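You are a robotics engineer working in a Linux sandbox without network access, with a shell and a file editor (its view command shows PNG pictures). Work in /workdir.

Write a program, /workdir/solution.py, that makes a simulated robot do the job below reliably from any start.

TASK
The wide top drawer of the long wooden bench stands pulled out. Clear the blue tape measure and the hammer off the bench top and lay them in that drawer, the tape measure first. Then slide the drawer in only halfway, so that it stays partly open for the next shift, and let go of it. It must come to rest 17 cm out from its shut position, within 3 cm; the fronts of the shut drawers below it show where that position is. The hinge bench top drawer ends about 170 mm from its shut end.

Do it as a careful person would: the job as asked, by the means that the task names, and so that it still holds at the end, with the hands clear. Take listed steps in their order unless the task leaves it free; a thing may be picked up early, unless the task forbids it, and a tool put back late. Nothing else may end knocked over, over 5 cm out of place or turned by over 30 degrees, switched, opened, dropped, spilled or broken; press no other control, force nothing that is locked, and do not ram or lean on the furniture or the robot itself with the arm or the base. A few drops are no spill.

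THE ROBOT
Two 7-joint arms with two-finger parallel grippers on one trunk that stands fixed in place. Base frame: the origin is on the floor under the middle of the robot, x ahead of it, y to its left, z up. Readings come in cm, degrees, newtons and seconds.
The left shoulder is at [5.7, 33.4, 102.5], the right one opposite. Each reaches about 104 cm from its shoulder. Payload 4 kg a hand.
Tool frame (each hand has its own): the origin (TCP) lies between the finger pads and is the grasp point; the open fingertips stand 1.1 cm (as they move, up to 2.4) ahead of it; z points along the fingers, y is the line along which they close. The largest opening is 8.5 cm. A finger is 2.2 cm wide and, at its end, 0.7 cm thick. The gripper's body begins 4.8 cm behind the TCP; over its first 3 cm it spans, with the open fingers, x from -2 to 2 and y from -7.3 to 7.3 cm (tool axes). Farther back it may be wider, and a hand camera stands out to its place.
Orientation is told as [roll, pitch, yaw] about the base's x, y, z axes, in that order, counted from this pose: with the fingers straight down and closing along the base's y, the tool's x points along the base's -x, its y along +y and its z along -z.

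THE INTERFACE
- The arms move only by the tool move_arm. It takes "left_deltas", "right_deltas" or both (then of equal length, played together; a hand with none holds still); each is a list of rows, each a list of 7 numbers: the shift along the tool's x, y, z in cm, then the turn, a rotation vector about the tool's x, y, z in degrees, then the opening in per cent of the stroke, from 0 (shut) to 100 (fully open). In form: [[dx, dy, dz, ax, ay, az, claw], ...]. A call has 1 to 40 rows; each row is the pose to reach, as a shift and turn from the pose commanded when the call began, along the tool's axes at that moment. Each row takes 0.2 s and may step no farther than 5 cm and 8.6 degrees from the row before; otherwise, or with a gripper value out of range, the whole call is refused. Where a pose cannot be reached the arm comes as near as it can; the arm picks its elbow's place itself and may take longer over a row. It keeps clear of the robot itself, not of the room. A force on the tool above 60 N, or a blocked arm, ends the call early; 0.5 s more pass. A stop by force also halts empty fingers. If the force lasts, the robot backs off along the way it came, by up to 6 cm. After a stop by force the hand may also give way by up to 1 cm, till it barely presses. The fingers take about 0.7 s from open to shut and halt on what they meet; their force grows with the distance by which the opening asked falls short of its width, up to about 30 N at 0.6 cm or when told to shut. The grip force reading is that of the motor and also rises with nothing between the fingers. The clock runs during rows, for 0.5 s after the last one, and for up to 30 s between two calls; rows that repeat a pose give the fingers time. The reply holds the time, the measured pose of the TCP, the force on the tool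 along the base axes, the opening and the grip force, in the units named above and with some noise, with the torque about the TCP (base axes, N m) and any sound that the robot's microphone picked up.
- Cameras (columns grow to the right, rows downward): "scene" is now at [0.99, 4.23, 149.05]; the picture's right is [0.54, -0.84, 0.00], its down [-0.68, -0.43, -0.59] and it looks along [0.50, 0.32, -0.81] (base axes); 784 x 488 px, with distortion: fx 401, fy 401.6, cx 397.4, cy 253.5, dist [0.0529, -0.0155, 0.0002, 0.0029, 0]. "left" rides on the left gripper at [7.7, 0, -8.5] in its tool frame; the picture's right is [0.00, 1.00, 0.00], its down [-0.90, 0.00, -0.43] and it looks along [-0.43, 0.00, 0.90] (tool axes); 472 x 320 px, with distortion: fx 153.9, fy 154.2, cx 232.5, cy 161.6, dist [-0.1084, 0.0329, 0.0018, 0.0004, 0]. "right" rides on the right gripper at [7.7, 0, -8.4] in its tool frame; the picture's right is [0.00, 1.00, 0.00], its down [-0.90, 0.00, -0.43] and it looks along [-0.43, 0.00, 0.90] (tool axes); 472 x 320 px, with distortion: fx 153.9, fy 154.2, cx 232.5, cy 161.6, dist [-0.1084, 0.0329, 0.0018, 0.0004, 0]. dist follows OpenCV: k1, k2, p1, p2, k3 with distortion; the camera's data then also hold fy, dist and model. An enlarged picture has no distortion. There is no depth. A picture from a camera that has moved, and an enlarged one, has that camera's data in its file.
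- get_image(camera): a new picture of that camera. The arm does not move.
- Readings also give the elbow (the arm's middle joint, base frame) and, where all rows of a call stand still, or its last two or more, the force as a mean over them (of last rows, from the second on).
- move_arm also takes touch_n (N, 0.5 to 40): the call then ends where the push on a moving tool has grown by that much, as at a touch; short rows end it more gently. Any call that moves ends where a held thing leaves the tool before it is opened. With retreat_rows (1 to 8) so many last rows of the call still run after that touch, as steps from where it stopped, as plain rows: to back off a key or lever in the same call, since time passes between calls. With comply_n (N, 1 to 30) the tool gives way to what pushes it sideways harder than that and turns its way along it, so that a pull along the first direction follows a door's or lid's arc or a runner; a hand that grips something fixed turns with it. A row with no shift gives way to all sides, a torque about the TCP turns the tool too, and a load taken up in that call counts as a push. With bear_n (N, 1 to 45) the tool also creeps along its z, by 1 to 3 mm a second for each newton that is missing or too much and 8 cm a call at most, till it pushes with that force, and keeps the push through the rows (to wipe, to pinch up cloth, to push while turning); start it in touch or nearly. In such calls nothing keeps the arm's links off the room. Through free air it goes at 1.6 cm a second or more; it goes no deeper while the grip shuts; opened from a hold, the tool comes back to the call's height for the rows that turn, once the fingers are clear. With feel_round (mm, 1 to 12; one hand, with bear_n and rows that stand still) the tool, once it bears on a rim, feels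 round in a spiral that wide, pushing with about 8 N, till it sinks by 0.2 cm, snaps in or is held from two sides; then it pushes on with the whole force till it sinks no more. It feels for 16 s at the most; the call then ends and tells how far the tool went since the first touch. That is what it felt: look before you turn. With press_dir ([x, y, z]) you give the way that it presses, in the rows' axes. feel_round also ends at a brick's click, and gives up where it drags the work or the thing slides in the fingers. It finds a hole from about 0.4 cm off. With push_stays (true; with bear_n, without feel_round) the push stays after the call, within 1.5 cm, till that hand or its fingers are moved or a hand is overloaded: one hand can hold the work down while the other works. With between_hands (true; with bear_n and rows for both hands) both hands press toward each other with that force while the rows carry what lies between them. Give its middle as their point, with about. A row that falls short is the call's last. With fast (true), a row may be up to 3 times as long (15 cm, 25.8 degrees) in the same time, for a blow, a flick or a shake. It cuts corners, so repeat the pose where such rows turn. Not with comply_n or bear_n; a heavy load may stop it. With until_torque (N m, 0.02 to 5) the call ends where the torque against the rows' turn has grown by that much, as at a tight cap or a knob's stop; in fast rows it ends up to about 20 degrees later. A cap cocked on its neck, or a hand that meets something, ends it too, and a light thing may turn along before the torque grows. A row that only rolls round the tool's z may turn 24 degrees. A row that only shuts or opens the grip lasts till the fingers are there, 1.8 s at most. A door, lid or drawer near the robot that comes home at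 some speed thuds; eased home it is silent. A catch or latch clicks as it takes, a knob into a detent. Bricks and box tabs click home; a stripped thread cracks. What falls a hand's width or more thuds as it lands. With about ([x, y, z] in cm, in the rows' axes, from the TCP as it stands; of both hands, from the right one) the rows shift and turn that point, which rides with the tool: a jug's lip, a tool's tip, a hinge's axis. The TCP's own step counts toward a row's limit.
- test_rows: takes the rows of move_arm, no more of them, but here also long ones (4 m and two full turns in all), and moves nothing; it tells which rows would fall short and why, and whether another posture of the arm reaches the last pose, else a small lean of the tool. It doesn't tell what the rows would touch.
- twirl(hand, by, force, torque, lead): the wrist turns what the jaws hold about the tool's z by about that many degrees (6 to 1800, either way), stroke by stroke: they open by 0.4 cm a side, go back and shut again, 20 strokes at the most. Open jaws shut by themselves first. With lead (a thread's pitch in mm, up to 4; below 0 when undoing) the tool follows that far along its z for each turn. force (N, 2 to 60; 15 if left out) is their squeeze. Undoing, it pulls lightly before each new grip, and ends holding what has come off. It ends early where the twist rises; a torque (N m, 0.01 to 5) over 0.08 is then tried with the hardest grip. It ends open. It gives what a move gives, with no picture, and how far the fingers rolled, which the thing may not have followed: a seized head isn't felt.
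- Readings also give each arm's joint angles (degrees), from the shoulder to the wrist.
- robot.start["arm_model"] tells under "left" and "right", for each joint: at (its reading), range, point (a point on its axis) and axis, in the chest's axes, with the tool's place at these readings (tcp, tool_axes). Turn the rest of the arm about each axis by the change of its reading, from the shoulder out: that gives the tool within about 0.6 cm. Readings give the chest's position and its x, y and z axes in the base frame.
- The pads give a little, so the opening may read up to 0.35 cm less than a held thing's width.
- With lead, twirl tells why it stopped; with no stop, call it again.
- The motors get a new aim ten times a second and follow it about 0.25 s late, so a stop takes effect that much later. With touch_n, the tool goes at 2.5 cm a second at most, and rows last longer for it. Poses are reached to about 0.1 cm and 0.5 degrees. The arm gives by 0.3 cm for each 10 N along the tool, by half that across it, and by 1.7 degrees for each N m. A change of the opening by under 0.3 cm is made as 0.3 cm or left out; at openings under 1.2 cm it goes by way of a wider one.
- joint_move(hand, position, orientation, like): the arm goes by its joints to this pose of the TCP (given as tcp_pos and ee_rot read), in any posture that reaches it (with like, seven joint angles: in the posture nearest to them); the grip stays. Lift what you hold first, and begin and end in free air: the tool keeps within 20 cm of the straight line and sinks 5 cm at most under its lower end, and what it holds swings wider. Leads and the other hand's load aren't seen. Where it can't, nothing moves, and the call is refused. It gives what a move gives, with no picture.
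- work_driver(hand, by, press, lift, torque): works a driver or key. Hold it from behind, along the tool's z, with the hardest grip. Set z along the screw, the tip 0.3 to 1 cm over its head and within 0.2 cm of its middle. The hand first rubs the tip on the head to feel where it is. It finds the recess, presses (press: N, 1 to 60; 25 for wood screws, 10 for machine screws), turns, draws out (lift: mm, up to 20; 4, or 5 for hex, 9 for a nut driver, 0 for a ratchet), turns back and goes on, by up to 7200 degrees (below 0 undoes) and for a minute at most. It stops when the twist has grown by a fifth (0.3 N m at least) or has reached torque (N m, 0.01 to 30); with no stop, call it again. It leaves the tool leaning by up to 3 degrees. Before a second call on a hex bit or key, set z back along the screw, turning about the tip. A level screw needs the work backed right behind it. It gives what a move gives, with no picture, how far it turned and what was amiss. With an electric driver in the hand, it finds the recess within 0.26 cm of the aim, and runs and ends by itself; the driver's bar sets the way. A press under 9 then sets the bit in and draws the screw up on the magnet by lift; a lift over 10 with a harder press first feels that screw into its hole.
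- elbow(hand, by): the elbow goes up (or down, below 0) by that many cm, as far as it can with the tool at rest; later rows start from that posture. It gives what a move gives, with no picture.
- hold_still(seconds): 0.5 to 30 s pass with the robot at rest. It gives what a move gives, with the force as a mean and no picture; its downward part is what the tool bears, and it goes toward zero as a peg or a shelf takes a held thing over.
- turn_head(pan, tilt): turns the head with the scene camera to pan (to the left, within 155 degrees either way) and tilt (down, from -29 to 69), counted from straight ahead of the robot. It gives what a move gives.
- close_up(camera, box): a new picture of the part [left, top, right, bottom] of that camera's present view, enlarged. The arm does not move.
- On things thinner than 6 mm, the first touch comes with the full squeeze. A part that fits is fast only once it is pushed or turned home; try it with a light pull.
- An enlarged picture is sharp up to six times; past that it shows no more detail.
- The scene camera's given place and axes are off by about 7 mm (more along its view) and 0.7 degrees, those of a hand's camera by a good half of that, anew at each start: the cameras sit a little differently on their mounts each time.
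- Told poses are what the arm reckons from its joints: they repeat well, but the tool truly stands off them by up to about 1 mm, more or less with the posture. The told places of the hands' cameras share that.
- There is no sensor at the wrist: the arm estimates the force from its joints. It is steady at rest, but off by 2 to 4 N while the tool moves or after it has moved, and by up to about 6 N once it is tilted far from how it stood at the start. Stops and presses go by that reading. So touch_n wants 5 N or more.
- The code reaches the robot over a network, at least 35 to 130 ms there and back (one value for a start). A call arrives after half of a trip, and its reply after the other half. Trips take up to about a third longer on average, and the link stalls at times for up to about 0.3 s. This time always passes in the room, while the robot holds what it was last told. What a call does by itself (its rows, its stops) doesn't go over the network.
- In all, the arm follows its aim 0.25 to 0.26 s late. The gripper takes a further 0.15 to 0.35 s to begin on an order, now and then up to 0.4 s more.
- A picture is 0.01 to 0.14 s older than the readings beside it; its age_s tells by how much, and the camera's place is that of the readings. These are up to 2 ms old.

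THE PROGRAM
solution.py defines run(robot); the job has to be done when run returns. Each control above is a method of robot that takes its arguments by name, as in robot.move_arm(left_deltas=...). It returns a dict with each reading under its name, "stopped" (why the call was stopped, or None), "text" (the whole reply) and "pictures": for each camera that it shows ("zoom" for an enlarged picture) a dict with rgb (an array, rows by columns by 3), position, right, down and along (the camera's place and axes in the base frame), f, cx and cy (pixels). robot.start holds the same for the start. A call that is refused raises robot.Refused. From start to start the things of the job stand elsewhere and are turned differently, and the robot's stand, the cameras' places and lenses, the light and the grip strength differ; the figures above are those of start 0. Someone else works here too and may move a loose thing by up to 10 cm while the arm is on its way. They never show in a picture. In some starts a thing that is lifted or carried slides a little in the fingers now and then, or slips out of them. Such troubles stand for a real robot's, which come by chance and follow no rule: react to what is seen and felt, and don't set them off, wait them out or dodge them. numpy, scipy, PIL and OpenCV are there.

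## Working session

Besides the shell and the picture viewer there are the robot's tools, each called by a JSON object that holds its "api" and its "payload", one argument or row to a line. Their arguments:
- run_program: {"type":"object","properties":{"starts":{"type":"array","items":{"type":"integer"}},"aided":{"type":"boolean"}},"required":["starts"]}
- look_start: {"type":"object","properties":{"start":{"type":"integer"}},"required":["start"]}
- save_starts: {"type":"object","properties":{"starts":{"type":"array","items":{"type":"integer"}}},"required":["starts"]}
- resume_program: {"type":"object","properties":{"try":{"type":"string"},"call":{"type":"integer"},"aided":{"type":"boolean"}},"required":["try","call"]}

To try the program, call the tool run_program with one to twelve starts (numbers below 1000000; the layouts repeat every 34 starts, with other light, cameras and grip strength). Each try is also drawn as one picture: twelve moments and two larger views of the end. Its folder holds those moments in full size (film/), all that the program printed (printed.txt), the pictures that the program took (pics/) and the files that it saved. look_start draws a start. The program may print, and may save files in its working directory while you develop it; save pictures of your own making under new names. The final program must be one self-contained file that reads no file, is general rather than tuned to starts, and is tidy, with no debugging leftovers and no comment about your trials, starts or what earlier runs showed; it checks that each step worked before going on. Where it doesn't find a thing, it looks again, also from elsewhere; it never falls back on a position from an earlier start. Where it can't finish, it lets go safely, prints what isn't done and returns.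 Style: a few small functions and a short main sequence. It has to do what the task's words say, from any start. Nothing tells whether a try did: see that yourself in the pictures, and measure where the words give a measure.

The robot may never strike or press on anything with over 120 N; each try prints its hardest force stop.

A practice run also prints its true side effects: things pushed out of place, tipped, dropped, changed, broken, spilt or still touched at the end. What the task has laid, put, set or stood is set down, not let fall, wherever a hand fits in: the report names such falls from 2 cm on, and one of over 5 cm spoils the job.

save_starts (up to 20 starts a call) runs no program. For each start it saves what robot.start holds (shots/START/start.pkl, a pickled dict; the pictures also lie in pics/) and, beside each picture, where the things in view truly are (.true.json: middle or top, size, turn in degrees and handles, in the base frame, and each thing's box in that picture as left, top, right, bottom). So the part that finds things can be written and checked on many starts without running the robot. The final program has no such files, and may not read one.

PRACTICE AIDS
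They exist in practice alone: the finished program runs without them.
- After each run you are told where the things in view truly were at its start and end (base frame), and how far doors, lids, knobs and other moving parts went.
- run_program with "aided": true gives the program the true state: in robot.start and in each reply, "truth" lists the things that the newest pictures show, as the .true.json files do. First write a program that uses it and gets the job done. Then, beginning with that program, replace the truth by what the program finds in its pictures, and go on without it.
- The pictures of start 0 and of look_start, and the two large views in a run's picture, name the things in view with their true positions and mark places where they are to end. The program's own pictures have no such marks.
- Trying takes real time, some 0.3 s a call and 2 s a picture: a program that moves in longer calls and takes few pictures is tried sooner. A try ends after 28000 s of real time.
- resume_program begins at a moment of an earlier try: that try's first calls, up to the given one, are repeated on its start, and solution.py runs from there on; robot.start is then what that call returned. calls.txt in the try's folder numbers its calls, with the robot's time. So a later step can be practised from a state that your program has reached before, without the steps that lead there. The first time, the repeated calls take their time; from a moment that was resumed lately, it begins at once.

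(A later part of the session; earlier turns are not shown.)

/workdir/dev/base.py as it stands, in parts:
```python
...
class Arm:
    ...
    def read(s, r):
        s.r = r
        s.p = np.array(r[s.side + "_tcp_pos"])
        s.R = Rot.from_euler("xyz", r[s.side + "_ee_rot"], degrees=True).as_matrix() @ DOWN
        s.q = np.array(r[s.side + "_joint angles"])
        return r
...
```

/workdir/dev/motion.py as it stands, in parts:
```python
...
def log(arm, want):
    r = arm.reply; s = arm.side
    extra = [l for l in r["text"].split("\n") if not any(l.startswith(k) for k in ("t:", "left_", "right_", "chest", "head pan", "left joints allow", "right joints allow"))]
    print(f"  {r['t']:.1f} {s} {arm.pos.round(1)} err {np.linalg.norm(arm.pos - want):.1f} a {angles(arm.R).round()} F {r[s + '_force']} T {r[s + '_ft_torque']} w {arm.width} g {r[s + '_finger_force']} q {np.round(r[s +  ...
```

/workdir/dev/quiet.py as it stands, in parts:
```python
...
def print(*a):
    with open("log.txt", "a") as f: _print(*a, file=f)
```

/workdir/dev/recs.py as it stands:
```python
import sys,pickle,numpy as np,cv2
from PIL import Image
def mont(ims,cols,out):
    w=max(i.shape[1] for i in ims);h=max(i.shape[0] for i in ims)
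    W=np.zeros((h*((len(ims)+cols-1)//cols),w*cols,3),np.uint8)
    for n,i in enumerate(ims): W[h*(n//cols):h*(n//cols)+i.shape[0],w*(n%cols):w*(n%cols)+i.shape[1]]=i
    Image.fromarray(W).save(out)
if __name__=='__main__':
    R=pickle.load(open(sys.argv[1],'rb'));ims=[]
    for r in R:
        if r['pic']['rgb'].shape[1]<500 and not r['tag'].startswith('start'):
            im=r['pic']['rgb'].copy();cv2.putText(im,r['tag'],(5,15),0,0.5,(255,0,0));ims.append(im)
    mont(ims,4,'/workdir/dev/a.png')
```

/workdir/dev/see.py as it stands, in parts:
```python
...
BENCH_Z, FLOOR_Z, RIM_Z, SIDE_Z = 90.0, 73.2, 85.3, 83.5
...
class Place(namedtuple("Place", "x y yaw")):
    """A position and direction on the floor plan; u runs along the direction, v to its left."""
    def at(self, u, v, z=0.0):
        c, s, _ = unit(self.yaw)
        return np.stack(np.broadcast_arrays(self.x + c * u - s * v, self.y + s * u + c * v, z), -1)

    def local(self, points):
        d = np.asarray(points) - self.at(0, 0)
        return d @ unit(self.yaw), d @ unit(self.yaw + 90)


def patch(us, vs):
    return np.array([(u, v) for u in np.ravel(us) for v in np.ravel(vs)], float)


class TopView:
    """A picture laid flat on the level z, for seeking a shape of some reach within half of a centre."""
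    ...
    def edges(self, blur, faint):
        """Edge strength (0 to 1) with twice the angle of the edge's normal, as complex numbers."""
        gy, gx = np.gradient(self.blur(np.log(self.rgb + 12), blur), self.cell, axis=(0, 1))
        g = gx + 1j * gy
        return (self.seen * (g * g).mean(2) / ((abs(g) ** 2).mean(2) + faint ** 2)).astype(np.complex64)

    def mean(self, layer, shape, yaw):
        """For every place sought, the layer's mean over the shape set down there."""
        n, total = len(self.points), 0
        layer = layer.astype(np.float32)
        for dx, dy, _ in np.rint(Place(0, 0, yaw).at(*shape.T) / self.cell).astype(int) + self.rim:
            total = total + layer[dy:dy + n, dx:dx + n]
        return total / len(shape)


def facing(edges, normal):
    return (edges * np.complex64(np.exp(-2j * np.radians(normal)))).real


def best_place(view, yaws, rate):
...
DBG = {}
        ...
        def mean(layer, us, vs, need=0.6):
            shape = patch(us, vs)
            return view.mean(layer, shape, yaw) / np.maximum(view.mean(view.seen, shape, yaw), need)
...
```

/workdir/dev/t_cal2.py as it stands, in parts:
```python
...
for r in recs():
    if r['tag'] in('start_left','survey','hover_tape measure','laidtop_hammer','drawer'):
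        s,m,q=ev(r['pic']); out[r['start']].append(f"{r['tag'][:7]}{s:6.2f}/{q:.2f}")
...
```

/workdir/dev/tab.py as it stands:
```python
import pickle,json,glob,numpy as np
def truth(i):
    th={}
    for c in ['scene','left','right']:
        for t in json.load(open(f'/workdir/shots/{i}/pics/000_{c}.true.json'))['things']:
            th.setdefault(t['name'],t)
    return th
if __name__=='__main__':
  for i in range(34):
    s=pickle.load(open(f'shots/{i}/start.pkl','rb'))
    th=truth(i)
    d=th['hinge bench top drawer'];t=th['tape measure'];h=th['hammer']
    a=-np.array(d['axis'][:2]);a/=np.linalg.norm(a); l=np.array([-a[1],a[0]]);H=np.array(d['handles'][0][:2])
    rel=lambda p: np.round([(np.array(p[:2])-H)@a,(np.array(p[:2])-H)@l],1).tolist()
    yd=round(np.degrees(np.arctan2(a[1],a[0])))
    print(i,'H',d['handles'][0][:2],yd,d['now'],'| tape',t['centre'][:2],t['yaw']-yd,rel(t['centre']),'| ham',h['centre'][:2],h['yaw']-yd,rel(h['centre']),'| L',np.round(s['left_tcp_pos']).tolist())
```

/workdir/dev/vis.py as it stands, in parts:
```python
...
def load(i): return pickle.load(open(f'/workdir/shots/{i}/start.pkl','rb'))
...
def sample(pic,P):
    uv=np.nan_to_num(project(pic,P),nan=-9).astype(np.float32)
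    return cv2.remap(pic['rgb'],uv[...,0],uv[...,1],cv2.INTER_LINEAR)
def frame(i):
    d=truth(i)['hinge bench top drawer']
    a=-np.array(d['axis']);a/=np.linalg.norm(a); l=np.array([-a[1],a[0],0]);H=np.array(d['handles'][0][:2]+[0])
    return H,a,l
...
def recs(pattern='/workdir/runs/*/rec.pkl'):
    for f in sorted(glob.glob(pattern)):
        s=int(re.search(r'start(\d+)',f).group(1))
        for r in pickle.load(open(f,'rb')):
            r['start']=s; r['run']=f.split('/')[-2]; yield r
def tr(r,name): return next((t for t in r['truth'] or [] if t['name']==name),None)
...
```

View /workdir/dev/a.png

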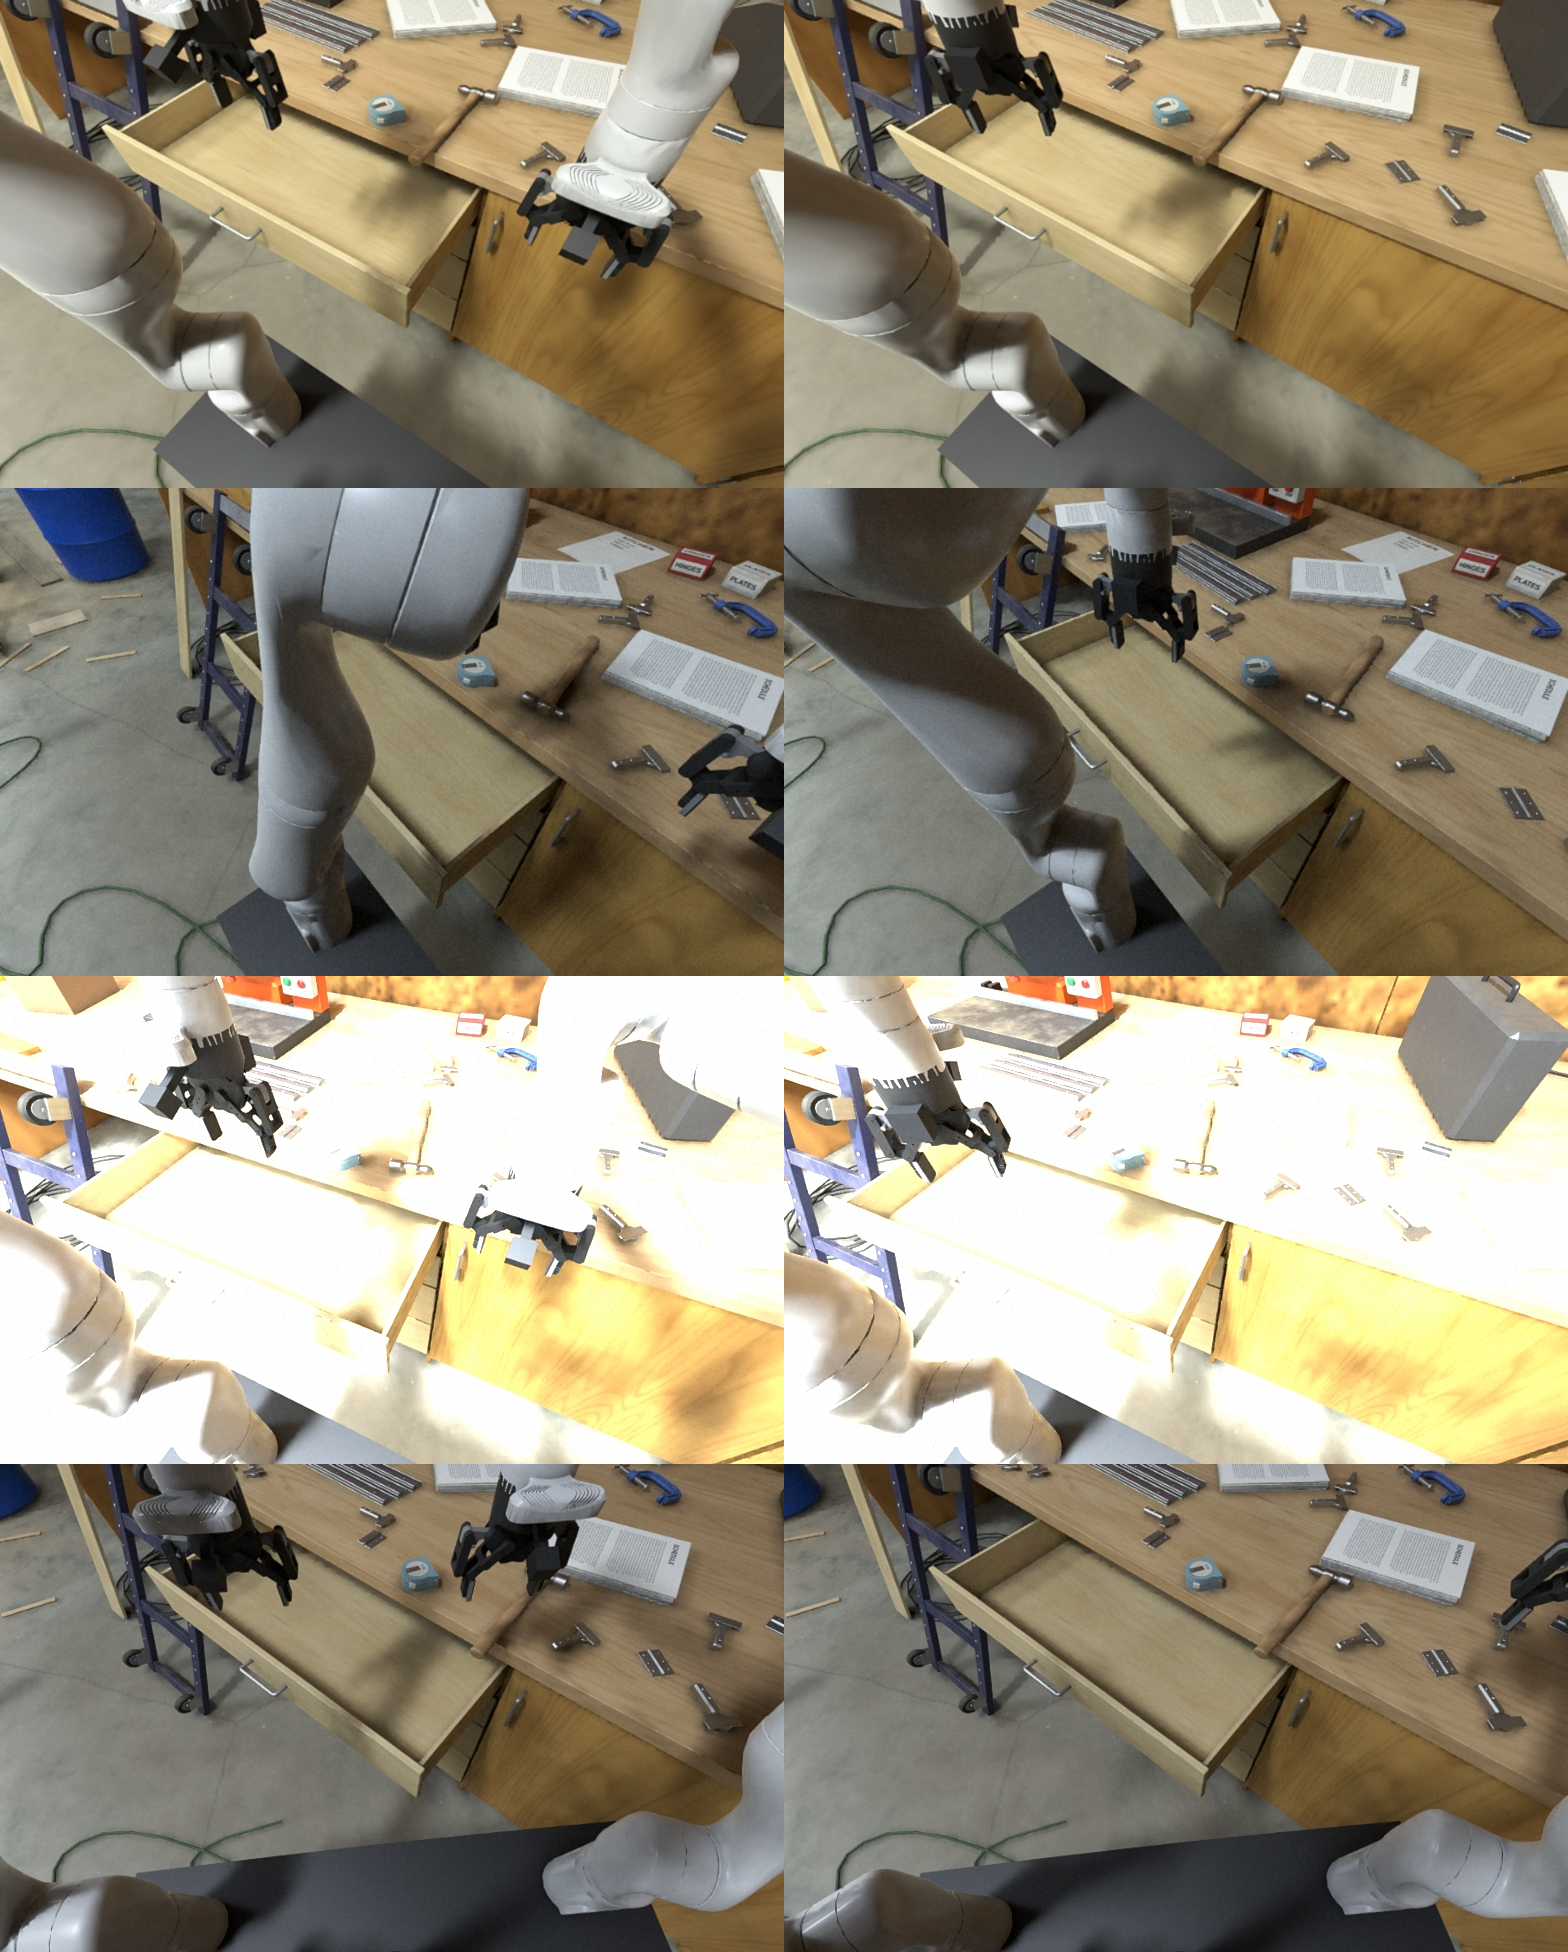

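View /workdir/dev/b.png

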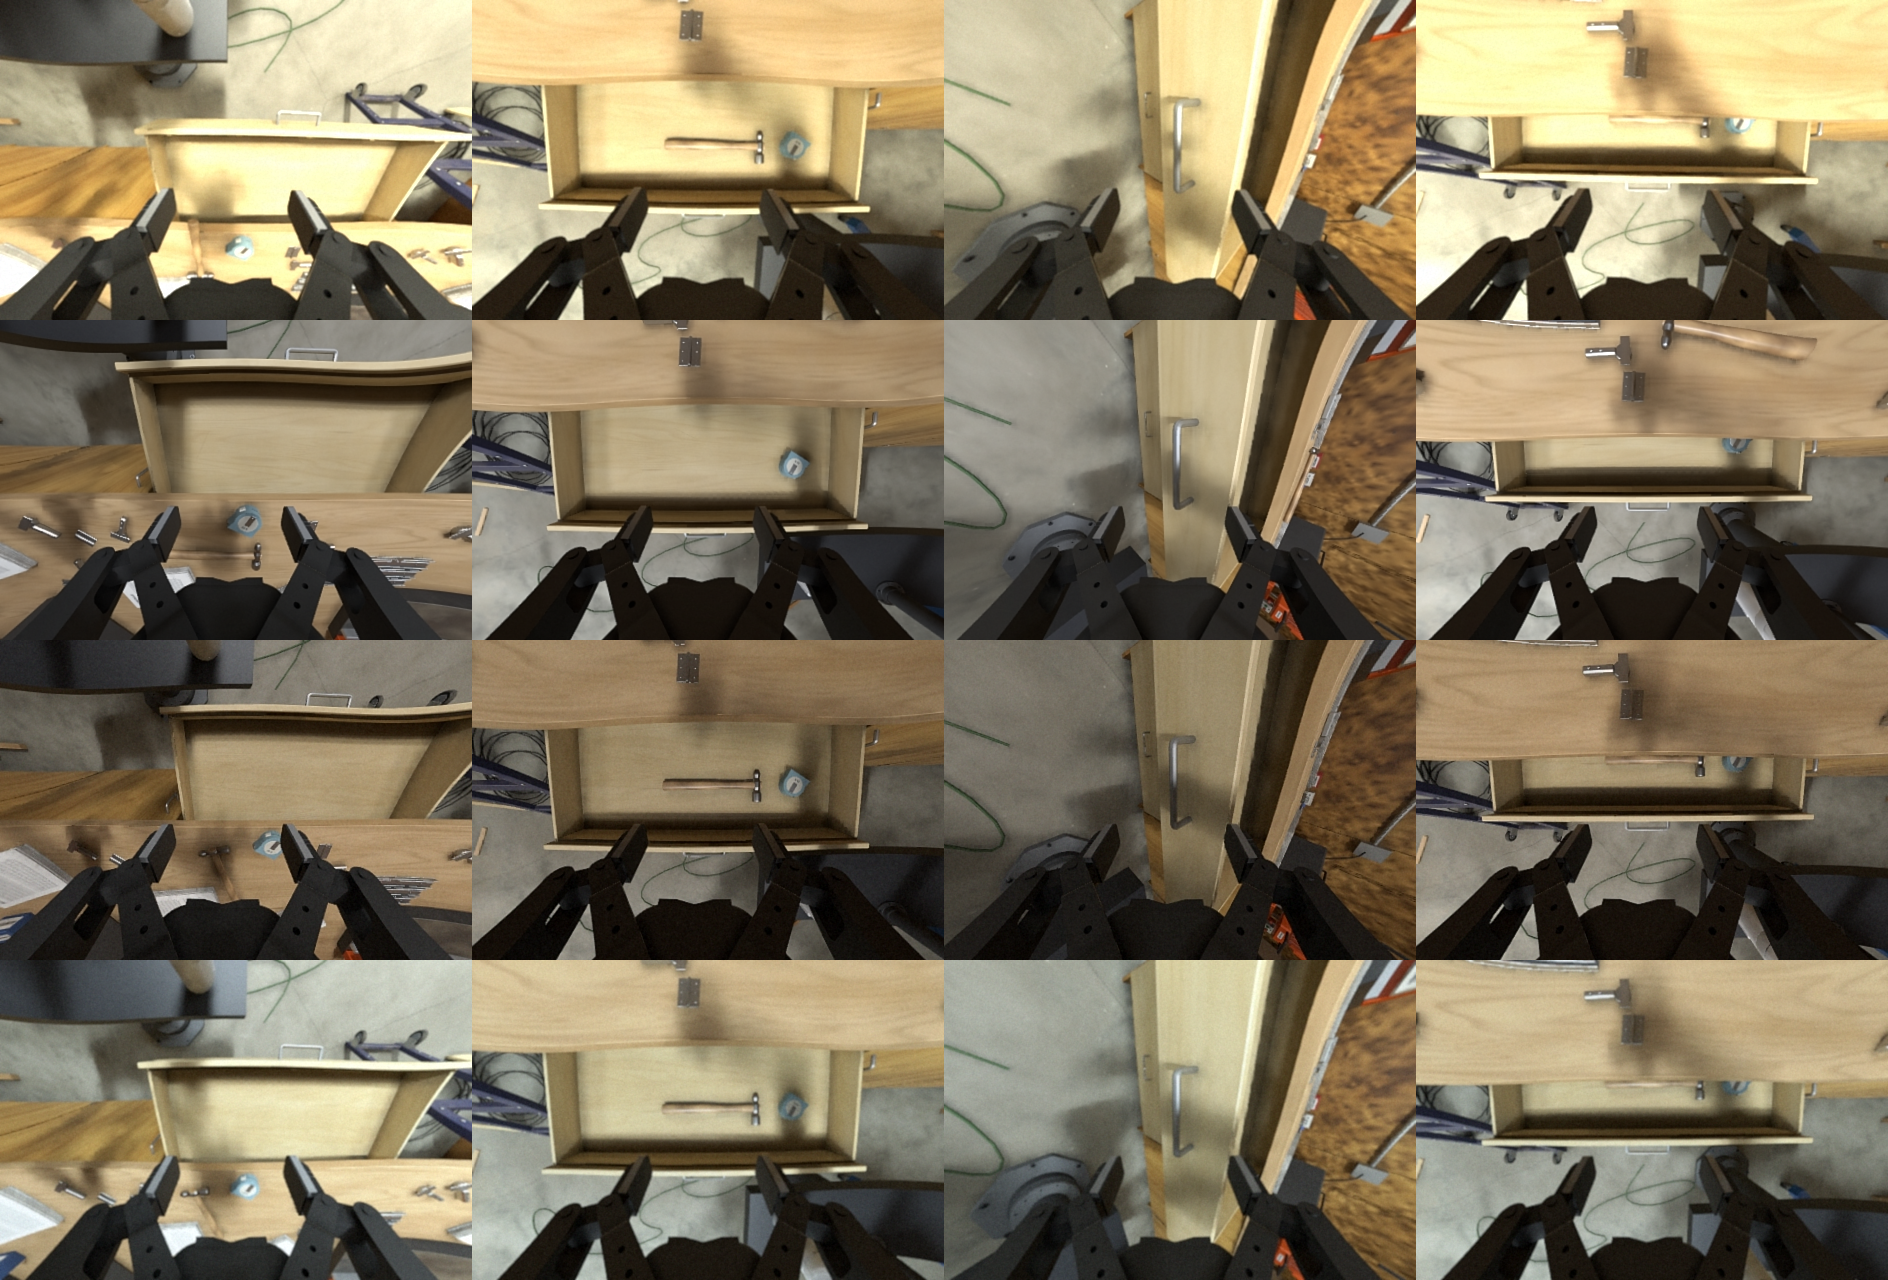

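```bash
cd /workdir/dev; cat >> see.py <<'E'


def match_drawer(pics, centre, half, cell, yaws, faint=0.15):
    """The middle of the drawer's front face, and the way that it slides in."""
    across, back = np.arange(-44, 45, 2), np.arange(4, 30, 2)
    front, sides, floor = ([TopView(pic, centre, half, 54, cell, z) for pic in pics] for z in (RIM_Z, SIDE_Z, FLOOR_Z))
    ef, es, eb = (sum(v.edges(cell * 0.7, faint) for v in views) for views in (front, sides, floor))
    view = front[0]

    def rate(yaw):
        a = view.mean(facing(ef, yaw), patch((0, 1.8), across), yaw)
        b = [view.mean(facing(es, yaw + 90), patch(back, (s * 42.2, s * 43.5)), yaw) for s in (1, -1)]
        c = [view.mean(facing(eb, yaw + 90), patch(back, s * 42.2), yaw) for s in (1, -1)]
        DBG['parts'] = [a] + b + c
        return a + 0.5 * sum(b) + 0.25 * sum(c)
    DBG['rate'] = rate; DBG['view'] = view
    return best_place(view, yaws, rate)
E
cat > t_dr.py <<'E'
from vis import *
import see, time, sys, os
from see import *
from multiprocessing import Pool
cv2.setNumThreads(1)
def one(i):
    st=load(i); H,a,l=frame(i)
    P=Place(*(H+3.5*a)[:2],np.degrees(np.arctan2(a[1],a[0])))
    pics=[st['pictures'][c] for c in('scene','left','right')]
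    for p in pics[1:]: p['jaws']=8.5
    t0=time.time()
    yaws=np.arange(-100,101,2)+0.7
    s,p=match_drawer(pics,(40,10),80,0.9,yaws)
    dt=time.time()-t0
    v=DBG['view']; far=np.linalg.norm(v.points[...,:2]-P[:2],axis=-1)>6
    s2,p2=best_place(v,yaws,lambda y:DBG['rate'](y)*far)
    DBG['rate'](p.yaw); at=np.unravel_index(np.linalg.norm(v.points[...,:2]-p[:2],axis=-1).argmin(),far.shape)
    return f"{i:3d} {s:.2f} {np.round(P.local(p.at(0,0)),1)} {p.yaw-P.yaw:.1f} parts {[round(float(a[at]),2) for a in DBG['parts']]} | 2nd {s2:.2f} {np.round(P.local(p2.at(0,0)))} {p2.yaw-P.yaw:.0f} {dt:.1f}s"
with Pool(2) as pool:
    for o in pool.map(one,sorted(map(int,os.listdir('/workdir/shots')))): print(o)
E
export OMP_NUM_THREADS=1; time python t_dr.py
```

```text
  0 2.31 [ 1.3 -0.3] 0.7 parts [1.03, 0.72, 1.34, 0.42, 0.57] | 2nd 1.42 [ 46. -45.] 89 0.4s
  1 2.35 [ 2.3 -0.3] 0.7 parts [0.96, 0.06, 2.02, 0.29, 1.09] | 2nd 2.15 [ 7. -0.] 1 0.4s
  2 2.35 [ 0.9 -0.7] 0.7 parts [1.06, 0.39, 1.53, 0.22, 1.12] | 2nd 1.91 [6. 0.] -1 0.4s
  3 2.30 [6.4 0.1] 0.7 parts [0.84, 0.43, 1.86, 0.5, 0.75] | 2nd 2.30 [6. 0.] 1 0.4s
  4 2.40 [ 1.8 -0.7] 0.7 parts [1.0, 0.57, 1.59, 0.37, 0.93] | 2nd 2.03 [ 6. -1.] 1 0.4s
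  5 2.64 [ 2.7 -0.7] -1.3 parts [1.01, 0.69, 1.69, 0.82, 0.95] | 2nd 2.13 [ 6. -1.] 1 0.4s
  6 3.00 [ 0.9 -0.7] 0.7 parts [1.19, 1.02, 1.84, 0.77, 0.76] | 2nd 2.13 [ 6. -1.] 1 0.4s
  7 2.32 [ 1.8 -0.7] 0.7 parts [1.17, 0.4, 1.36, 0.36, 0.72] | 2nd 1.44 [  1. -12.] -1 0.4s
  8 1.81 [ 0.9 -0.7] -1.3 parts [0.97, 0.28, 0.94, 0.35, 0.58] | 2nd 1.69 [ 44. -43.] 91 0.4s
  9 2.73 [1.7 0. ] -0.3 parts [1.53, 0.08, 1.52, 0.06, 1.53] | 2nd 1.72 [6. 1.] -4 0.4s
 10 2.16 [ 3.6 -0.3] 0.7 parts [1.12, 0.37, 1.22, 0.48, 0.49] | 2nd 1.57 [4. 4.] 1 0.4s
 11 2.88 [ 1.4 -1.2] 0.7 parts [1.23, 0.44, 1.76, 0.67, 1.54] | 2nd 2.50 [ 6. -1.] 1 0.4s
 12 2.96 [ 2.3 -1.2] 0.7 parts [1.16, 1.03, 1.6, 0.73, 1.22] | 2nd 2.36 [ 6. -1.] 1 0.4s
 13 2.26 [ 5.5 -0.8] 0.7 parts [0.83, -0.03, 2.07, 0.53, 1.11] | 2nd 2.17 [ 7. -1.] 1 0.4s
 14 2.96 [ 1.8 -0.7] 0.7 parts [1.23, 0.79, 1.7, 0.82, 1.1] | 2nd 1.83 [ 6. -1.] 1 0.4s
 15 2.44 [ 2.2 -0.3] 0.7 parts [1.1, 0.37, 1.64, 0.47, 0.84] | 2nd 1.70 [ 7. -0.] -1 0.4s
 16 3.08 [ 0.5 -0.3] 0.7 parts [1.22, 0.8, 1.8, 0.86, 1.35] | 2nd 2.49 [ 7. -0.] 1 0.4s
 17 2.36 [ 0.5 -0.3] 0.7 parts [0.99, 0.19, 1.52, 0.15, 1.9] | 2nd 2.08 [ 7. -0.] 1 0.4s
 18 3.12 [-0.9 -0.7] 0.7 parts [1.26, 1.07, 1.83, 0.62, 0.98] | 2nd 2.24 [ 6. -1.] 1 0.4s
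 19 2.43 [ 2.7 -0.7] 0.7 parts [1.17, 0.37, 1.56, 0.44, 0.75] | 2nd 1.68 [ 6. -2.] 3 0.4s
 20 2.52 [ 1.9 -0.8] 0.7 parts [0.98, 0.45, 1.84, 0.61, 0.98] | 2nd 2.30 [ 6. -1.] 1 0.4s
 21 2.22 [ 2.3 -1.2] 0.7 parts [0.93, 0.29, 1.58, 0.25, 1.19] | 2nd 1.93 [ 7. -1.] 1 0.4s
 22 2.55 [ 1.8 -1.6] 0.7 parts [1.09, 0.44, 1.87, 0.31, 0.9] | 2nd 1.94 [ 6. -2.] 1 0.4s
 23 2.49 [ 1.4 -0.3] -1.3 parts [1.11, 0.45, 1.33, 0.35, 1.6] | 2nd 1.86 [ 6. -1.] 3 0.4s
 24 2.64 [ 1.8 -0.7] 0.7 parts [1.01, 0.5, 2.11, 0.37, 0.89] | 2nd 2.35 [ 6. -1.] 1 0.4s
 25 2.23 [ 0.5 -1.2] 0.7 parts [0.73, 0.15, 1.97, 0.28, 1.52] | 2nd 2.07 [ 7. -1.] 1 0.4s
 26 2.27 [ 1.3 -0.3] 0.7 parts [1.03, 0.54, 1.38, 0.23, 0.85] | 2nd 1.45 [ 45. -45.] 89 0.4s
 27 2.24 [ 1.4 -0.3] 0.7 parts [0.9, 0.13, 1.98, 0.24, 0.88] | 2nd 1.91 [ 8. -0.] 1 0.4s
 28 2.51 [ 0.5 -1.2] 0.7 parts [1.17, 0.18, 1.91, -0.1, 1.27] | 2nd 2.13 [ 6. -1.] 1 0.4s
 29 2.12 [ 0.9 -0.7] 0.7 parts [0.93, 0.26, 1.54, 0.3, 0.88] | 2nd 1.92 [ 6. -1.] 1 0.4s
 30 2.28 [ 5.4 -0.7] 0.7 parts [0.81, 0.54, 1.69, 0.49, 0.92] | 2nd 2.19 [ 6. -1.] 1 0.4s
 31 2.63 [ 1.8 -0.7] 0.7 parts [1.22, 0.9, 1.27, 0.56, 0.73] | 2nd 1.62 [6. 0.] -3 0.4s
 32 2.35 [ 0.9 -0.7] -1.3 parts [1.1, 0.63, 1.22, 0.56, 0.75] | 2nd 1.99 [6. 0.] -3 0.4s
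 33 2.39 [-0.  -1.6] 0.7 parts [0.98, 0.59, 1.56, 0.52, 0.81] | 2nd 1.73 [ 6. -2.] 1 0.4s
 34 2.31 [ 2.2 -0.3] 0.7 parts [1.1, 0.52, 1.36, 0.42, 0.67] | 2nd 1.56 [7. 1.] -3 0.5s
 35 2.05 [ 2.3 -0.3] 0.7 parts [0.86, 0.29, 1.23, 0.26, 1.43] | 2nd 1.91 [ 7. -0.] 1 0.4s
 36 2.53 [ 1.8 -1.6] 0.7 parts [1.24, 0.44, 1.85, 0.05, 0.53] | 2nd 1.81 [6. 0.] -5 0.4s
 37 2.17 [ 1.9 -0.8] 0.7 parts [0.75, -0.03, 1.89, 0.33, 1.63] | 2nd 1.77 [6. 0.] 1 0.4s
 38 2.40 [ 0.9 -0.7] 0.7 parts [0.95, 0.6, 1.64, 0.23, 1.09] | 2nd 2.09 [6. 0.] 1 0.4s
 39 2.72 [-0.9 -0.7] 0.7 parts [1.17, 0.6, 1.96, 0.05, 1.01] | 2nd 1.96 [6. 1.] -1 0.4s
 40 2.33 [ 0.9 -1.6] 0.7 parts [1.24, 0.53, 1.13, 0.29, 0.74] | 2nd 1.78 [ 44. -46.] 89 0.4s
 41 2.66 [0.9 0.2] 0.7 parts [1.07, 0.93, 1.48, 0.66, 0.86] | 2nd 1.79 [6. 0.] 1 0.4s
 42 2.66 [-0.  -0.7] 0.7 parts [1.14, 0.74, 1.73, 0.34, 0.82] | 2nd 1.77 [ 6. -1.] 1 0.4s
 43 2.50 [ 1.7 -1.3] 1.7 parts [1.23, 0.03, 1.57, 0.22, 1.67] | 2nd 1.69 [ 6. -1.] -0 0.4s
 44 2.57 [ 0.9 -2.1] -1.3 parts [1.17, 0.98, 0.92, 0.79, 1.04] | 2nd 2.02 [ 6. -1.] -3 0.4s
 45 2.93 [2.3 0.6] 0.7 parts [1.38, 0.93, 1.59, 0.68, 0.5] | 2nd 1.87 [6. 2.] -3 0.4s
 46 2.42 [ 1.4 -0.3] 0.7 parts [1.05, 0.15, 1.89, 0.07, 1.3] | 2nd 1.85 [6. 2.] -1 0.4s
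 47 2.45 [ 1.9 -0.8] 0.7 parts [0.95, 0.2, 2.21, -0.11, 1.31] | 2nd 1.90 [  1. -85.] -1 0.4s
 48 2.45 [ 0.9 -0.7] 0.7 parts [1.05, 0.65, 1.62, 0.54, 0.52] | 2nd 1.81 [ 6. -1.] 1 0.4s
 49 2.26 [ 0.4 -1.2] 0.7 parts [0.9, 0.69, 1.27, 0.46, 1.08] | 2nd 1.50 [7. 1.] -5 0.4s
 50 2.23 [ 0.5 -1.2] 0.7 parts [0.87, 0.08, 1.84, 0.35, 1.23] | 2nd 1.78 [ 7. -1.] 1 0.4s
 51 2.20 [ 0.5 -1.2] 0.7 parts [0.84, 0.02, 1.82, 0.16, 1.59] | 2nd 1.99 [ 6. -1.] 1 0.4s
 52 2.93 [ 0.9 -0.7] 0.7 parts [1.11, 0.99, 1.78, 0.84, 0.9] | 2nd 2.25 [ 6. -1.] 1 0.4s
 53 2.63 [ 1.8 -0.7] 0.7 parts [1.07, 0.63, 1.88, 0.3, 0.91] | 2nd 1.76 [6. 0.] -5 0.4s
 54 2.18 [6.4 0.1] 0.7 parts [0.83, 0.27, 1.64, 0.43, 1.16] | 2nd 2.18 [6. 0.] 1 0.4s
 55 2.19 [ 2.3 -0.3] 0.7 parts [0.78, 0.09, 2.01, 0.19, 1.27] | 2nd 1.99 [ 7. -0.] 1 0.4s
 56 2.43 [ 0.9 -0.7] 0.7 parts [1.02, 0.64, 1.73, 0.47, 0.41] | 2nd 1.77 [ 6. -1.] 1 0.4s
 57 2.63 [ 0.5 -1.2] 0.7 parts [1.2, 0.45, 1.43, 0.46, 1.52] | 2nd 1.99 [ 6. -1.] 1 0.4s
 58 2.01 [1.8 0.2] -3.3 parts [0.82, 0.38, 1.28, 0.3, 1.14] | 2nd 1.81 [6. 0.] -3 0.4s
 59 2.17 [ 1.4 -1.2] 0.7 parts [0.86, 0.19, 1.81, -0.03, 1.25] | 2nd 1.70 [ 6. -1.] 1 0.4s
 60 2.30 [ 1.3 -0.3] 0.7 parts [1.12, 0.57, 1.3, 0.55, 0.41] | 2nd 1.50 [ 45. -46.] 89 0.4s
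 61 2.53 [ 2.3 -1.2] -1.3 parts [1.07, 0.51, 1.49, 0.3, 1.57] | 2nd 2.19 [ 7. -0.] 1 0.4s
 62 2.47 [ 5.9 -0.3] 0.7 parts [1.15, 0.23, 1.77, 0.17, 1.13] | 2nd 2.27 [6. 2.] -1 0.4s
 63 2.88 [ 2.7 -1.6] 0.7 parts [1.3, 0.67, 1.91, 0.52, 0.68] | 2nd 2.27 [ 6. -2.] 1 0.4s
 64 2.95 [ 1.8 -0.7] 0.7 parts [1.27, 0.85, 1.73, 0.49, 1.06] | 2nd 1.92 [ 6. -1.] 1 0.4s
 65 2.51 [ 1.8 -0.7] 0.7 parts [1.1, 0.31, 1.79, 0.36, 1.08] | 2nd 1.84 [6. 0.] -5 0.4s
 66 2.34 [ 1.8 -0.7] 0.7 parts [0.86, 0.51, 1.85, 0.48, 0.73] | 2nd 2.29 [ 6. -1.] 1 0.4s
 67 2.55 [ 0.9 -0.7] 0.7 parts [1.02, 0.47, 1.99, 0.38, 0.85] | 2nd 2.08 [ 6. -1.] 1 0.4s
 77 2.44 [ 1.1 -0.6] 1.7 parts [1.31, -0.03, 1.7, 0.07, 1.09] | 2nd 1.78 [ 49. -41.] 94 0.4s
101 2.19 [ 1.8 -0.7] 0.7 parts [1.07, 0.34, 1.5, 0.1, 0.67] | 2nd 1.61 [ 6. -1.] 1 0.4s
111 2.44 [ 1.1 -0.6] 1.7 parts [1.27, -0.05, 1.69, -0.08, 1.47] | 2nd 1.79 [6. 1.] -4 0.4s
135 2.49 [ 1.8 -1.6] 0.7 parts [1.11, 0.77, 1.45, 0.32, 0.75] | 2nd 1.62 [ 6. -1.] -3 0.4s
145 2.42 [ 1.7 -1.3] -0.3 parts [1.49, -0.13, 1.49, 0.12, 0.91] | 2nd 1.71 [ 2. -6.] -0 0.4s
179 2.38 [0.5 0. ] -0.3 parts [1.22, -0.04, 1.79, -0.08, 1.22] | 2nd 1.66 [ 6. -1.] 2 0.4s
real	0m25.983s
user	0m47.209s
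sys	0m0.479s
```

```bash
cd /workdir/dev; python - <<'E'
s=open('see.py').read()
s=s[:s.index('def match_drawer')]
s=s.replace('''    def mean(self, layer''','''    def outline(self, blur):
        """Steps (0 to 1) from grey to the colour of wood, with their direction, as complex numbers."""
        tint = self.blur(np.log((self.rgb[..., 0] + 10) / (self.rgb[..., 2] + 10)), blur)
        gy, gx = np.gradient(np.minimum(tint, 0.4), self.cell)
        return self.seen * (gx + 1j * gy) / (np.hypot(gx, gy) + 0.1 / blur)

    def mean(self, layer''')
s+='''def match_drawer(pics, centre, half, cell, yaws, faint=0.15):
    """The middle of the drawer's front face, and the way that it slides in."""
    across, back = np.arange(-44, 45, 2), np.arange(4, 30, 2)
    front, sides = ([TopView(pic, centre, half, 54, cell, z) for pic in pics] for z in (RIM_Z, SIDE_Z))
    blur = max(0.7 * cell, 0.3)
    ef, es = (sum(v.edges(blur, faint) for v in views) for views in (front, sides))
    of, os = (sum(v.outline(blur) for v in views) for views in (front, sides))
    view = front[0]

    def rate(yaw):
        a = view.mean(facing(ef, yaw), patch((0, 1.8), across), yaw)
        b = sum(view.mean(facing(es, yaw + 90), patch(back, (s * 42.2, s * 43.5)), yaw) for s in (1, -1)) / 2
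        c = view.mean(facing(of, yaw / 2), patch(0, across), yaw)
        d = sum(view.mean(facing(os, (yaw - 90 * s) / 2), patch(back, s * 43.5), yaw) for s in (1, -1)) / 2
        DBG['parts'] = [a, b, c, d]
        return W[0] * (a + b) + W[1] * (c + d)
    DBG['rate'] = rate; DBG['view'] = view
    return best_place(view, yaws, rate)
W = [1, 2]
'''
open('see.py','w').write(s)
E
cat > t_dr2.py <<'E'
from vis import *
import see, time, sys, os
from see import *
for w in ([1,2],[0,1]):
  see.W[:]=w
  for r in recs():
    if r['tag'] not in('drawer','end'): continue
    d=tr(r,'hinge bench top drawer');a=-np.array(d['axis']);H=np.array(d['handles'][0][:2]+[0])
    P=Place(*(H+3.5*a)[:2],np.degrees(np.arctan2(a[1],a[0])))
    pic=r['pic'];pic['jaws']=8.5
    t0=time.time()
    s,p=match_drawer([pic],P,9,0.25,P.yaw+np.arange(-4,4.1,0.5))
    v=DBG['view']
    DBG['rate'](p.yaw); at=np.unravel_index(np.linalg.norm(v.points[...,:2]-p[:2],axis=-1).argmin(),v.points.shape[:2])
    print(f"{r['start']:3d} {r['tag']} {s:.2f} {np.round(P.local(p.at(0,0)),1)} {p.yaw-P.yaw:.1f} parts {[round(float(a[at]),2) for a in DBG['parts']]} {time.time()-t0:.1f}")
E
export OMP_NUM_THREADS=1; python t_dr.py | awk '{print}' > o1.txt; sort -k2 -n o1.txt | head -8; python - <<'E'
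import re,numpy as np
a=np.array([[float(x) for x in re.findall(r'-?\d+\.\d*',l)] for l in open('o1.txt')])
print(np.percentile(a[:,1:4],[0,5,50,95,100],axis=0))
E
python t_dr2.py
```

```text
 37 2.23 [  0.1 -86.3] 0.7 parts [0.37, 0.91, 0.31, 0.17] | 2nd 2.23 [  0. -86.] 1 0.4s
 50 2.73 [ 0.5 -1.2] 0.7 parts [0.87, 0.96, 0.36, 0.09] | 2nd 2.06 [ 0. -7.] 1 0.4s
 25 2.79 [ 0.5 -1.2] 0.7 parts [0.73, 1.06, 0.41, 0.09] | 2nd 2.02 [6. 2.] -7 0.4s
 58 2.88 [-0.  -1.6] 0.7 parts [0.89, 0.9, 0.42, 0.12] | 2nd 2.02 [ -0. -13.] -1 0.4s
 54 2.90 [ 0.1 -0.8] 0.7 parts [0.72, 0.99, 0.46, 0.13] | 2nd 2.45 [  0. -48.] 1 0.4s
 51 2.93 [ 0.5 -1.2] 0.7 parts [0.84, 0.92, 0.5, 0.09] | 2nd 2.17 [  0. -16.] 1 0.4s
  3 2.94 [ 1.9 -0.8] 0.7 parts [0.81, 1.04, 0.3, 0.25] | 2nd 2.48 [6. 2.] -7 0.4s
 13 2.94 [  0.1 -85.4] -1.3 parts [0.64, 0.84, 0.52, 0.22] | 2nd 2.94 [  0. -85.] -1 0.4s
[[-5.00e-01 -8.63e+01 -1.30e+00]
 [-7.00e-02 -1.90e+00 -1.30e+00]
 [ 9.00e-01 -7.00e-01  7.00e-01]
 [ 1.80e+00  2.00e-01  7.00e-01]
 [ 2.70e+00  6.00e-01  1.70e+00]]
  0 drawer 2.24 [ 1.2 -0.2] -1.0 parts [0.61, 0.65, 0.29, 0.2] 0.1
  0 end 2.01 [ 1.2 -0.5] -1.0 parts [0.81, 0.24, 0.42, 0.07] 0.1
  1 drawer 2.23 [ 1.5 -0.7] 0.0 parts [0.62, 0.72, 0.25, 0.2] 0.1
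  1 end 1.95 [ 1.5 -0.7] 0.0 parts [0.8, 0.29, 0.34, 0.1] 0.1
 13 drawer 2.00 [1.2 0. ] 0.0 parts [0.51, 0.59, 0.22, 0.23] 0.1
 13 end 1.69 [1.2 0. ] 0.0 parts [0.73, 0.3, 0.25, 0.08] 0.1
  2 drawer 2.36 [ 0.8 -0.5] 0.5 parts [0.6, 0.83, 0.25, 0.21] 0.1
  2 end 1.89 [ 0.8 -0.2] 0.0 parts [0.77, 0.37, 0.29, 0.08] 0.1
 24 drawer 2.22 [ 0.8 -0.2] 0.5 parts [0.54, 0.86, 0.2, 0.21] 0.2
 24 end 1.66 [0.8 0. ] 0.0 parts [0.74, 0.34, 0.2, 0.09] 0.1
 26 drawer 2.07 [ 1.2 -0.2] 0.0 parts [0.51, 0.72, 0.26, 0.16] 0.1
 26 end 1.67 [ 1.2 -1.2] 0.0 parts [0.68, 0.16, 0.28, 0.13] 0.1
 28 drawer 2.15 [1.8 0.5] 0.0 parts [0.59, 0.76, 0.15, 0.24] 0.1
 28 end 1.89 [1.5 0.5] 0.0 parts [0.81, 0.31, 0.27, 0.11] 0.1
  3 drawer 2.16 [0.2 1.2] -0.5 parts [0.55, 0.54, 0.32, 0.22] 0.1
  3 end 1.95 [0.8 1. ] 0.0 parts [0.78, 0.22, 0.36, 0.12] 0.1
 33 drawer 2.33 [0.8 0.3] 0.0 parts [0.58, 0.72, 0.29, 0.22] 0.1
 33 end 1.84 [0.8 0.8] 0.0 parts [0.71, 0.26, 0.35, 0.08] 0.1
  0 drawer 0.49 [ 1.2 -0.2] -1.0 parts [0.61, 0.65, 0.29, 0.2] 0.1
  0 end 0.50 [1.2 0. ] -1.0 parts [0.78, 0.07, 0.41, 0.09] 0.1
  1 drawer 0.50 [ 1.5 -1.8] 0.0 parts [0.58, 0.3, 0.24, 0.26] 0.1
  1 end 0.48 [ 1.5 -1.8] 0.0 parts [0.81, 0.14, 0.34, 0.14] 0.1
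 13 drawer 0.45 [ 1.2 -1.2] 0.0 parts [0.54, 0.35, 0.24, 0.21] 0.1
 13 end 0.37 [ 1.2 -1.5] 0.0 parts [0.75, 0.13, 0.26, 0.11] 0.1
  2 drawer 0.51 [ 0.5 -1. ] 0.0 parts [0.48, 0.35, 0.25, 0.26] 0.1
  2 end 0.43 [ 0.8 -1.2] 0.0 parts [0.79, 0.15, 0.32, 0.11] 0.1
 24 drawer 0.47 [ 0.8 -1. ] 0.0 parts [0.55, 0.36, 0.21, 0.26] 0.1
 24 end 0.33 [0.8 0.5] 0.0 parts [0.76, 0.05, 0.21, 0.11] 0.1
 26 drawer 0.52 [ 1.2 -1.2] 0.0 parts [0.52, 0.29, 0.27, 0.25] 0.1
 26 end 0.42 [ 1.2 -1.2] 0.0 parts [0.68, 0.16, 0.28, 0.13] 0.1
 28 drawer 0.46 [ 1.5 -0.7] 0.0 parts [0.5, 0.53, 0.22, 0.24] 0.1
 28 end 0.38 [ 1.5 -0.7] 0.0 parts [0.81, 0.19, 0.27, 0.11] 0.1
  3 drawer 0.59 [0.2 0.5] -0.5 parts [0.56, 0.34, 0.32, 0.27] 0.1
  3 end 0.51 [0.8 0.8] -0.5 parts [0.77, 0.1, 0.37, 0.14] 0.1
 33 drawer 0.55 [ 0.8 -1.2] 0.0 parts [0.61, 0.26, 0.3, 0.25] 0.1
 33 end 0.47 [ 0.8 -1.2] 0.0 parts [0.72, 0.08, 0.35, 0.13] 0.1
```

```bash
cd /workdir/dev; cat > v4.py <<'E'
from vis import *
from see import *
from recs import mont
ims=[]
for r in recs():
    if r['tag'] not in('drawer','end','start_left') or r['start'] not in (2,24,26,33): continue
    d=tr(r,'hinge bench top drawer');a=-np.array(d['axis']);H=np.array(d['handles'][0][:2]+[0])
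    P=Place(*H[:2],np.degrees(np.arctan2(a[1],a[0])))
    us=np.arange(-3,12,0.07);vs=np.arange(-50,10,0.07)
    im=sample(r['pic'],P.at(us[:,None],vs[None],85.3)).copy()
    for u in (0,3.5,5.3): im[int((u+3)/0.07),::6]=(255,0,0)
    cv2.putText(im,f"{r['start']} {r['tag']} cam u {P.local(r['pic']['position'])[0]:.0f}",(5,15),0,0.5,(255,0,0))
    ims.append(im)
mont(ims,2,'a.png')
E
python v4.py
cat > t_dr3.py <<'E'
from vis import *
import see, time, sys, os
from see import *
from multiprocessing import Pool
cv2.setNumThreads(1)
def one(i):
    st=load(i); H,a,l=frame(i)
    P=Place(*(H+4.5*a)[:2],np.degrees(np.arctan2(a[1],a[0])))
    pics=[st['pictures'][c] for c in('scene','left','right')]
    for p in pics[1:]: p['jaws']=8.5
    cell=0.9;blur=.63
    across, back = np.arange(-44, 45, 2), np.arange(4, 30, 2)
    front, sides, floor = ([TopView(pic, (40,10), 80, 54, cell, z) for pic in pics] for z in (RIM_Z, SIDE_Z, FLOOR_Z))
    ef, es, eb = (sum(v.edges(blur, .15) for v in views) for views in (front, sides, floor))
    of, os_ = (sum(v.outline(blur) for v in views) for views in (front, sides))
    view=front[0]; F=[]
    yaws=np.arange(-100,101,2)+0.7
    for yaw in yaws:
        F.append([view.mean(facing(ef, yaw), patch((0, 1.8), across), yaw),
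        sum(view.mean(facing(es, yaw + 90), patch(back, (s * 42.2, s * 43.5)), yaw) for s in (1, -1)) / 2,
        view.mean(facing(of, yaw / 2), patch(0, across), yaw),
        sum(view.mean(facing(os_, (yaw - 90 * s) / 2), patch(back, s * 43.5), yaw) for s in (1, -1)) / 2,
        sum(view.mean(facing(eb, yaw + 90), patch(back, s * 42.2), yaw) for s in (1, -1)) / 2,
        view.mean(abs(eb), patch(np.arange(12,26,4),np.arange(-34,35,4)), yaw)])
    F=np.array(F)
    near=(np.linalg.norm(view.points[...,:2]-P[:2],axis=-1)<8)[None]&(abs(yaws-P.yaw)<6)[:,None,None]
    far=(np.linalg.norm(view.points[...,:2]-P[:2],axis=-1)>14)[None]|(abs(yaws-P.yaw)>14)[:,None,None]
    out=[]
    for w in WS:
        S=np.tensordot(np.float32(w),F,(0,1)); out.append((S[near].max()-S[far].max())/S[near].max())
    return out
WS=[(1,1,0,0,0,0),(1,1,0,0,.5,0),(1,1,1,1,0,0),(1,1,1,1,.5,0),(1,1,2,2,0,0),(1,1,0,0,0,-1),(1,1,1,1,0,-1),(1,1,1,1,.5,-1),(1,1,1,0,0,-1),(1,1,1,0,0,0)]
ids=sorted(map(int,os.listdir('/workdir/shots')))
with Pool(2) as pool: A=np.array(pool.map(one,ids))
for w,a in zip(WS,A.T): print(w,np.percentile(a,[0,3,10,50]).round(2),ids[a.argmin()])
E
OMP_NUM_THREADS=1 python t_dr3.py
```

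```text
(1, 1, 0, 0, 0, 0) [0.14 0.26 0.32 0.38] 8
(1, 1, 0, 0, 0.5, 0) [0.07 0.19 0.25 0.36] 8
(1, 1, 1, 1, 0, 0) [0.01 0.22 0.29 0.38] 13
(1, 1, 1, 1, 0.5, 0) [0.03 0.16 0.29 0.39] 13
(1, 1, 2, 2, 0, 0) [-0.06  0.16  0.25  0.36] 13
(1, 1, 0, 0, 0, -1) [0.23 0.33 0.39 0.46] 8
(1, 1, 1, 1, 0, -1) [0.06 0.27 0.33 0.44] 13
(1, 1, 1, 1, 0.5, -1) [0.08 0.21 0.35 0.46] 13
(1, 1, 1, 0, 0, -1) [0.1  0.28 0.31 0.39] 13
(1, 1, 1, 0, 0, 0) [0.02 0.22 0.26 0.32] 13
```

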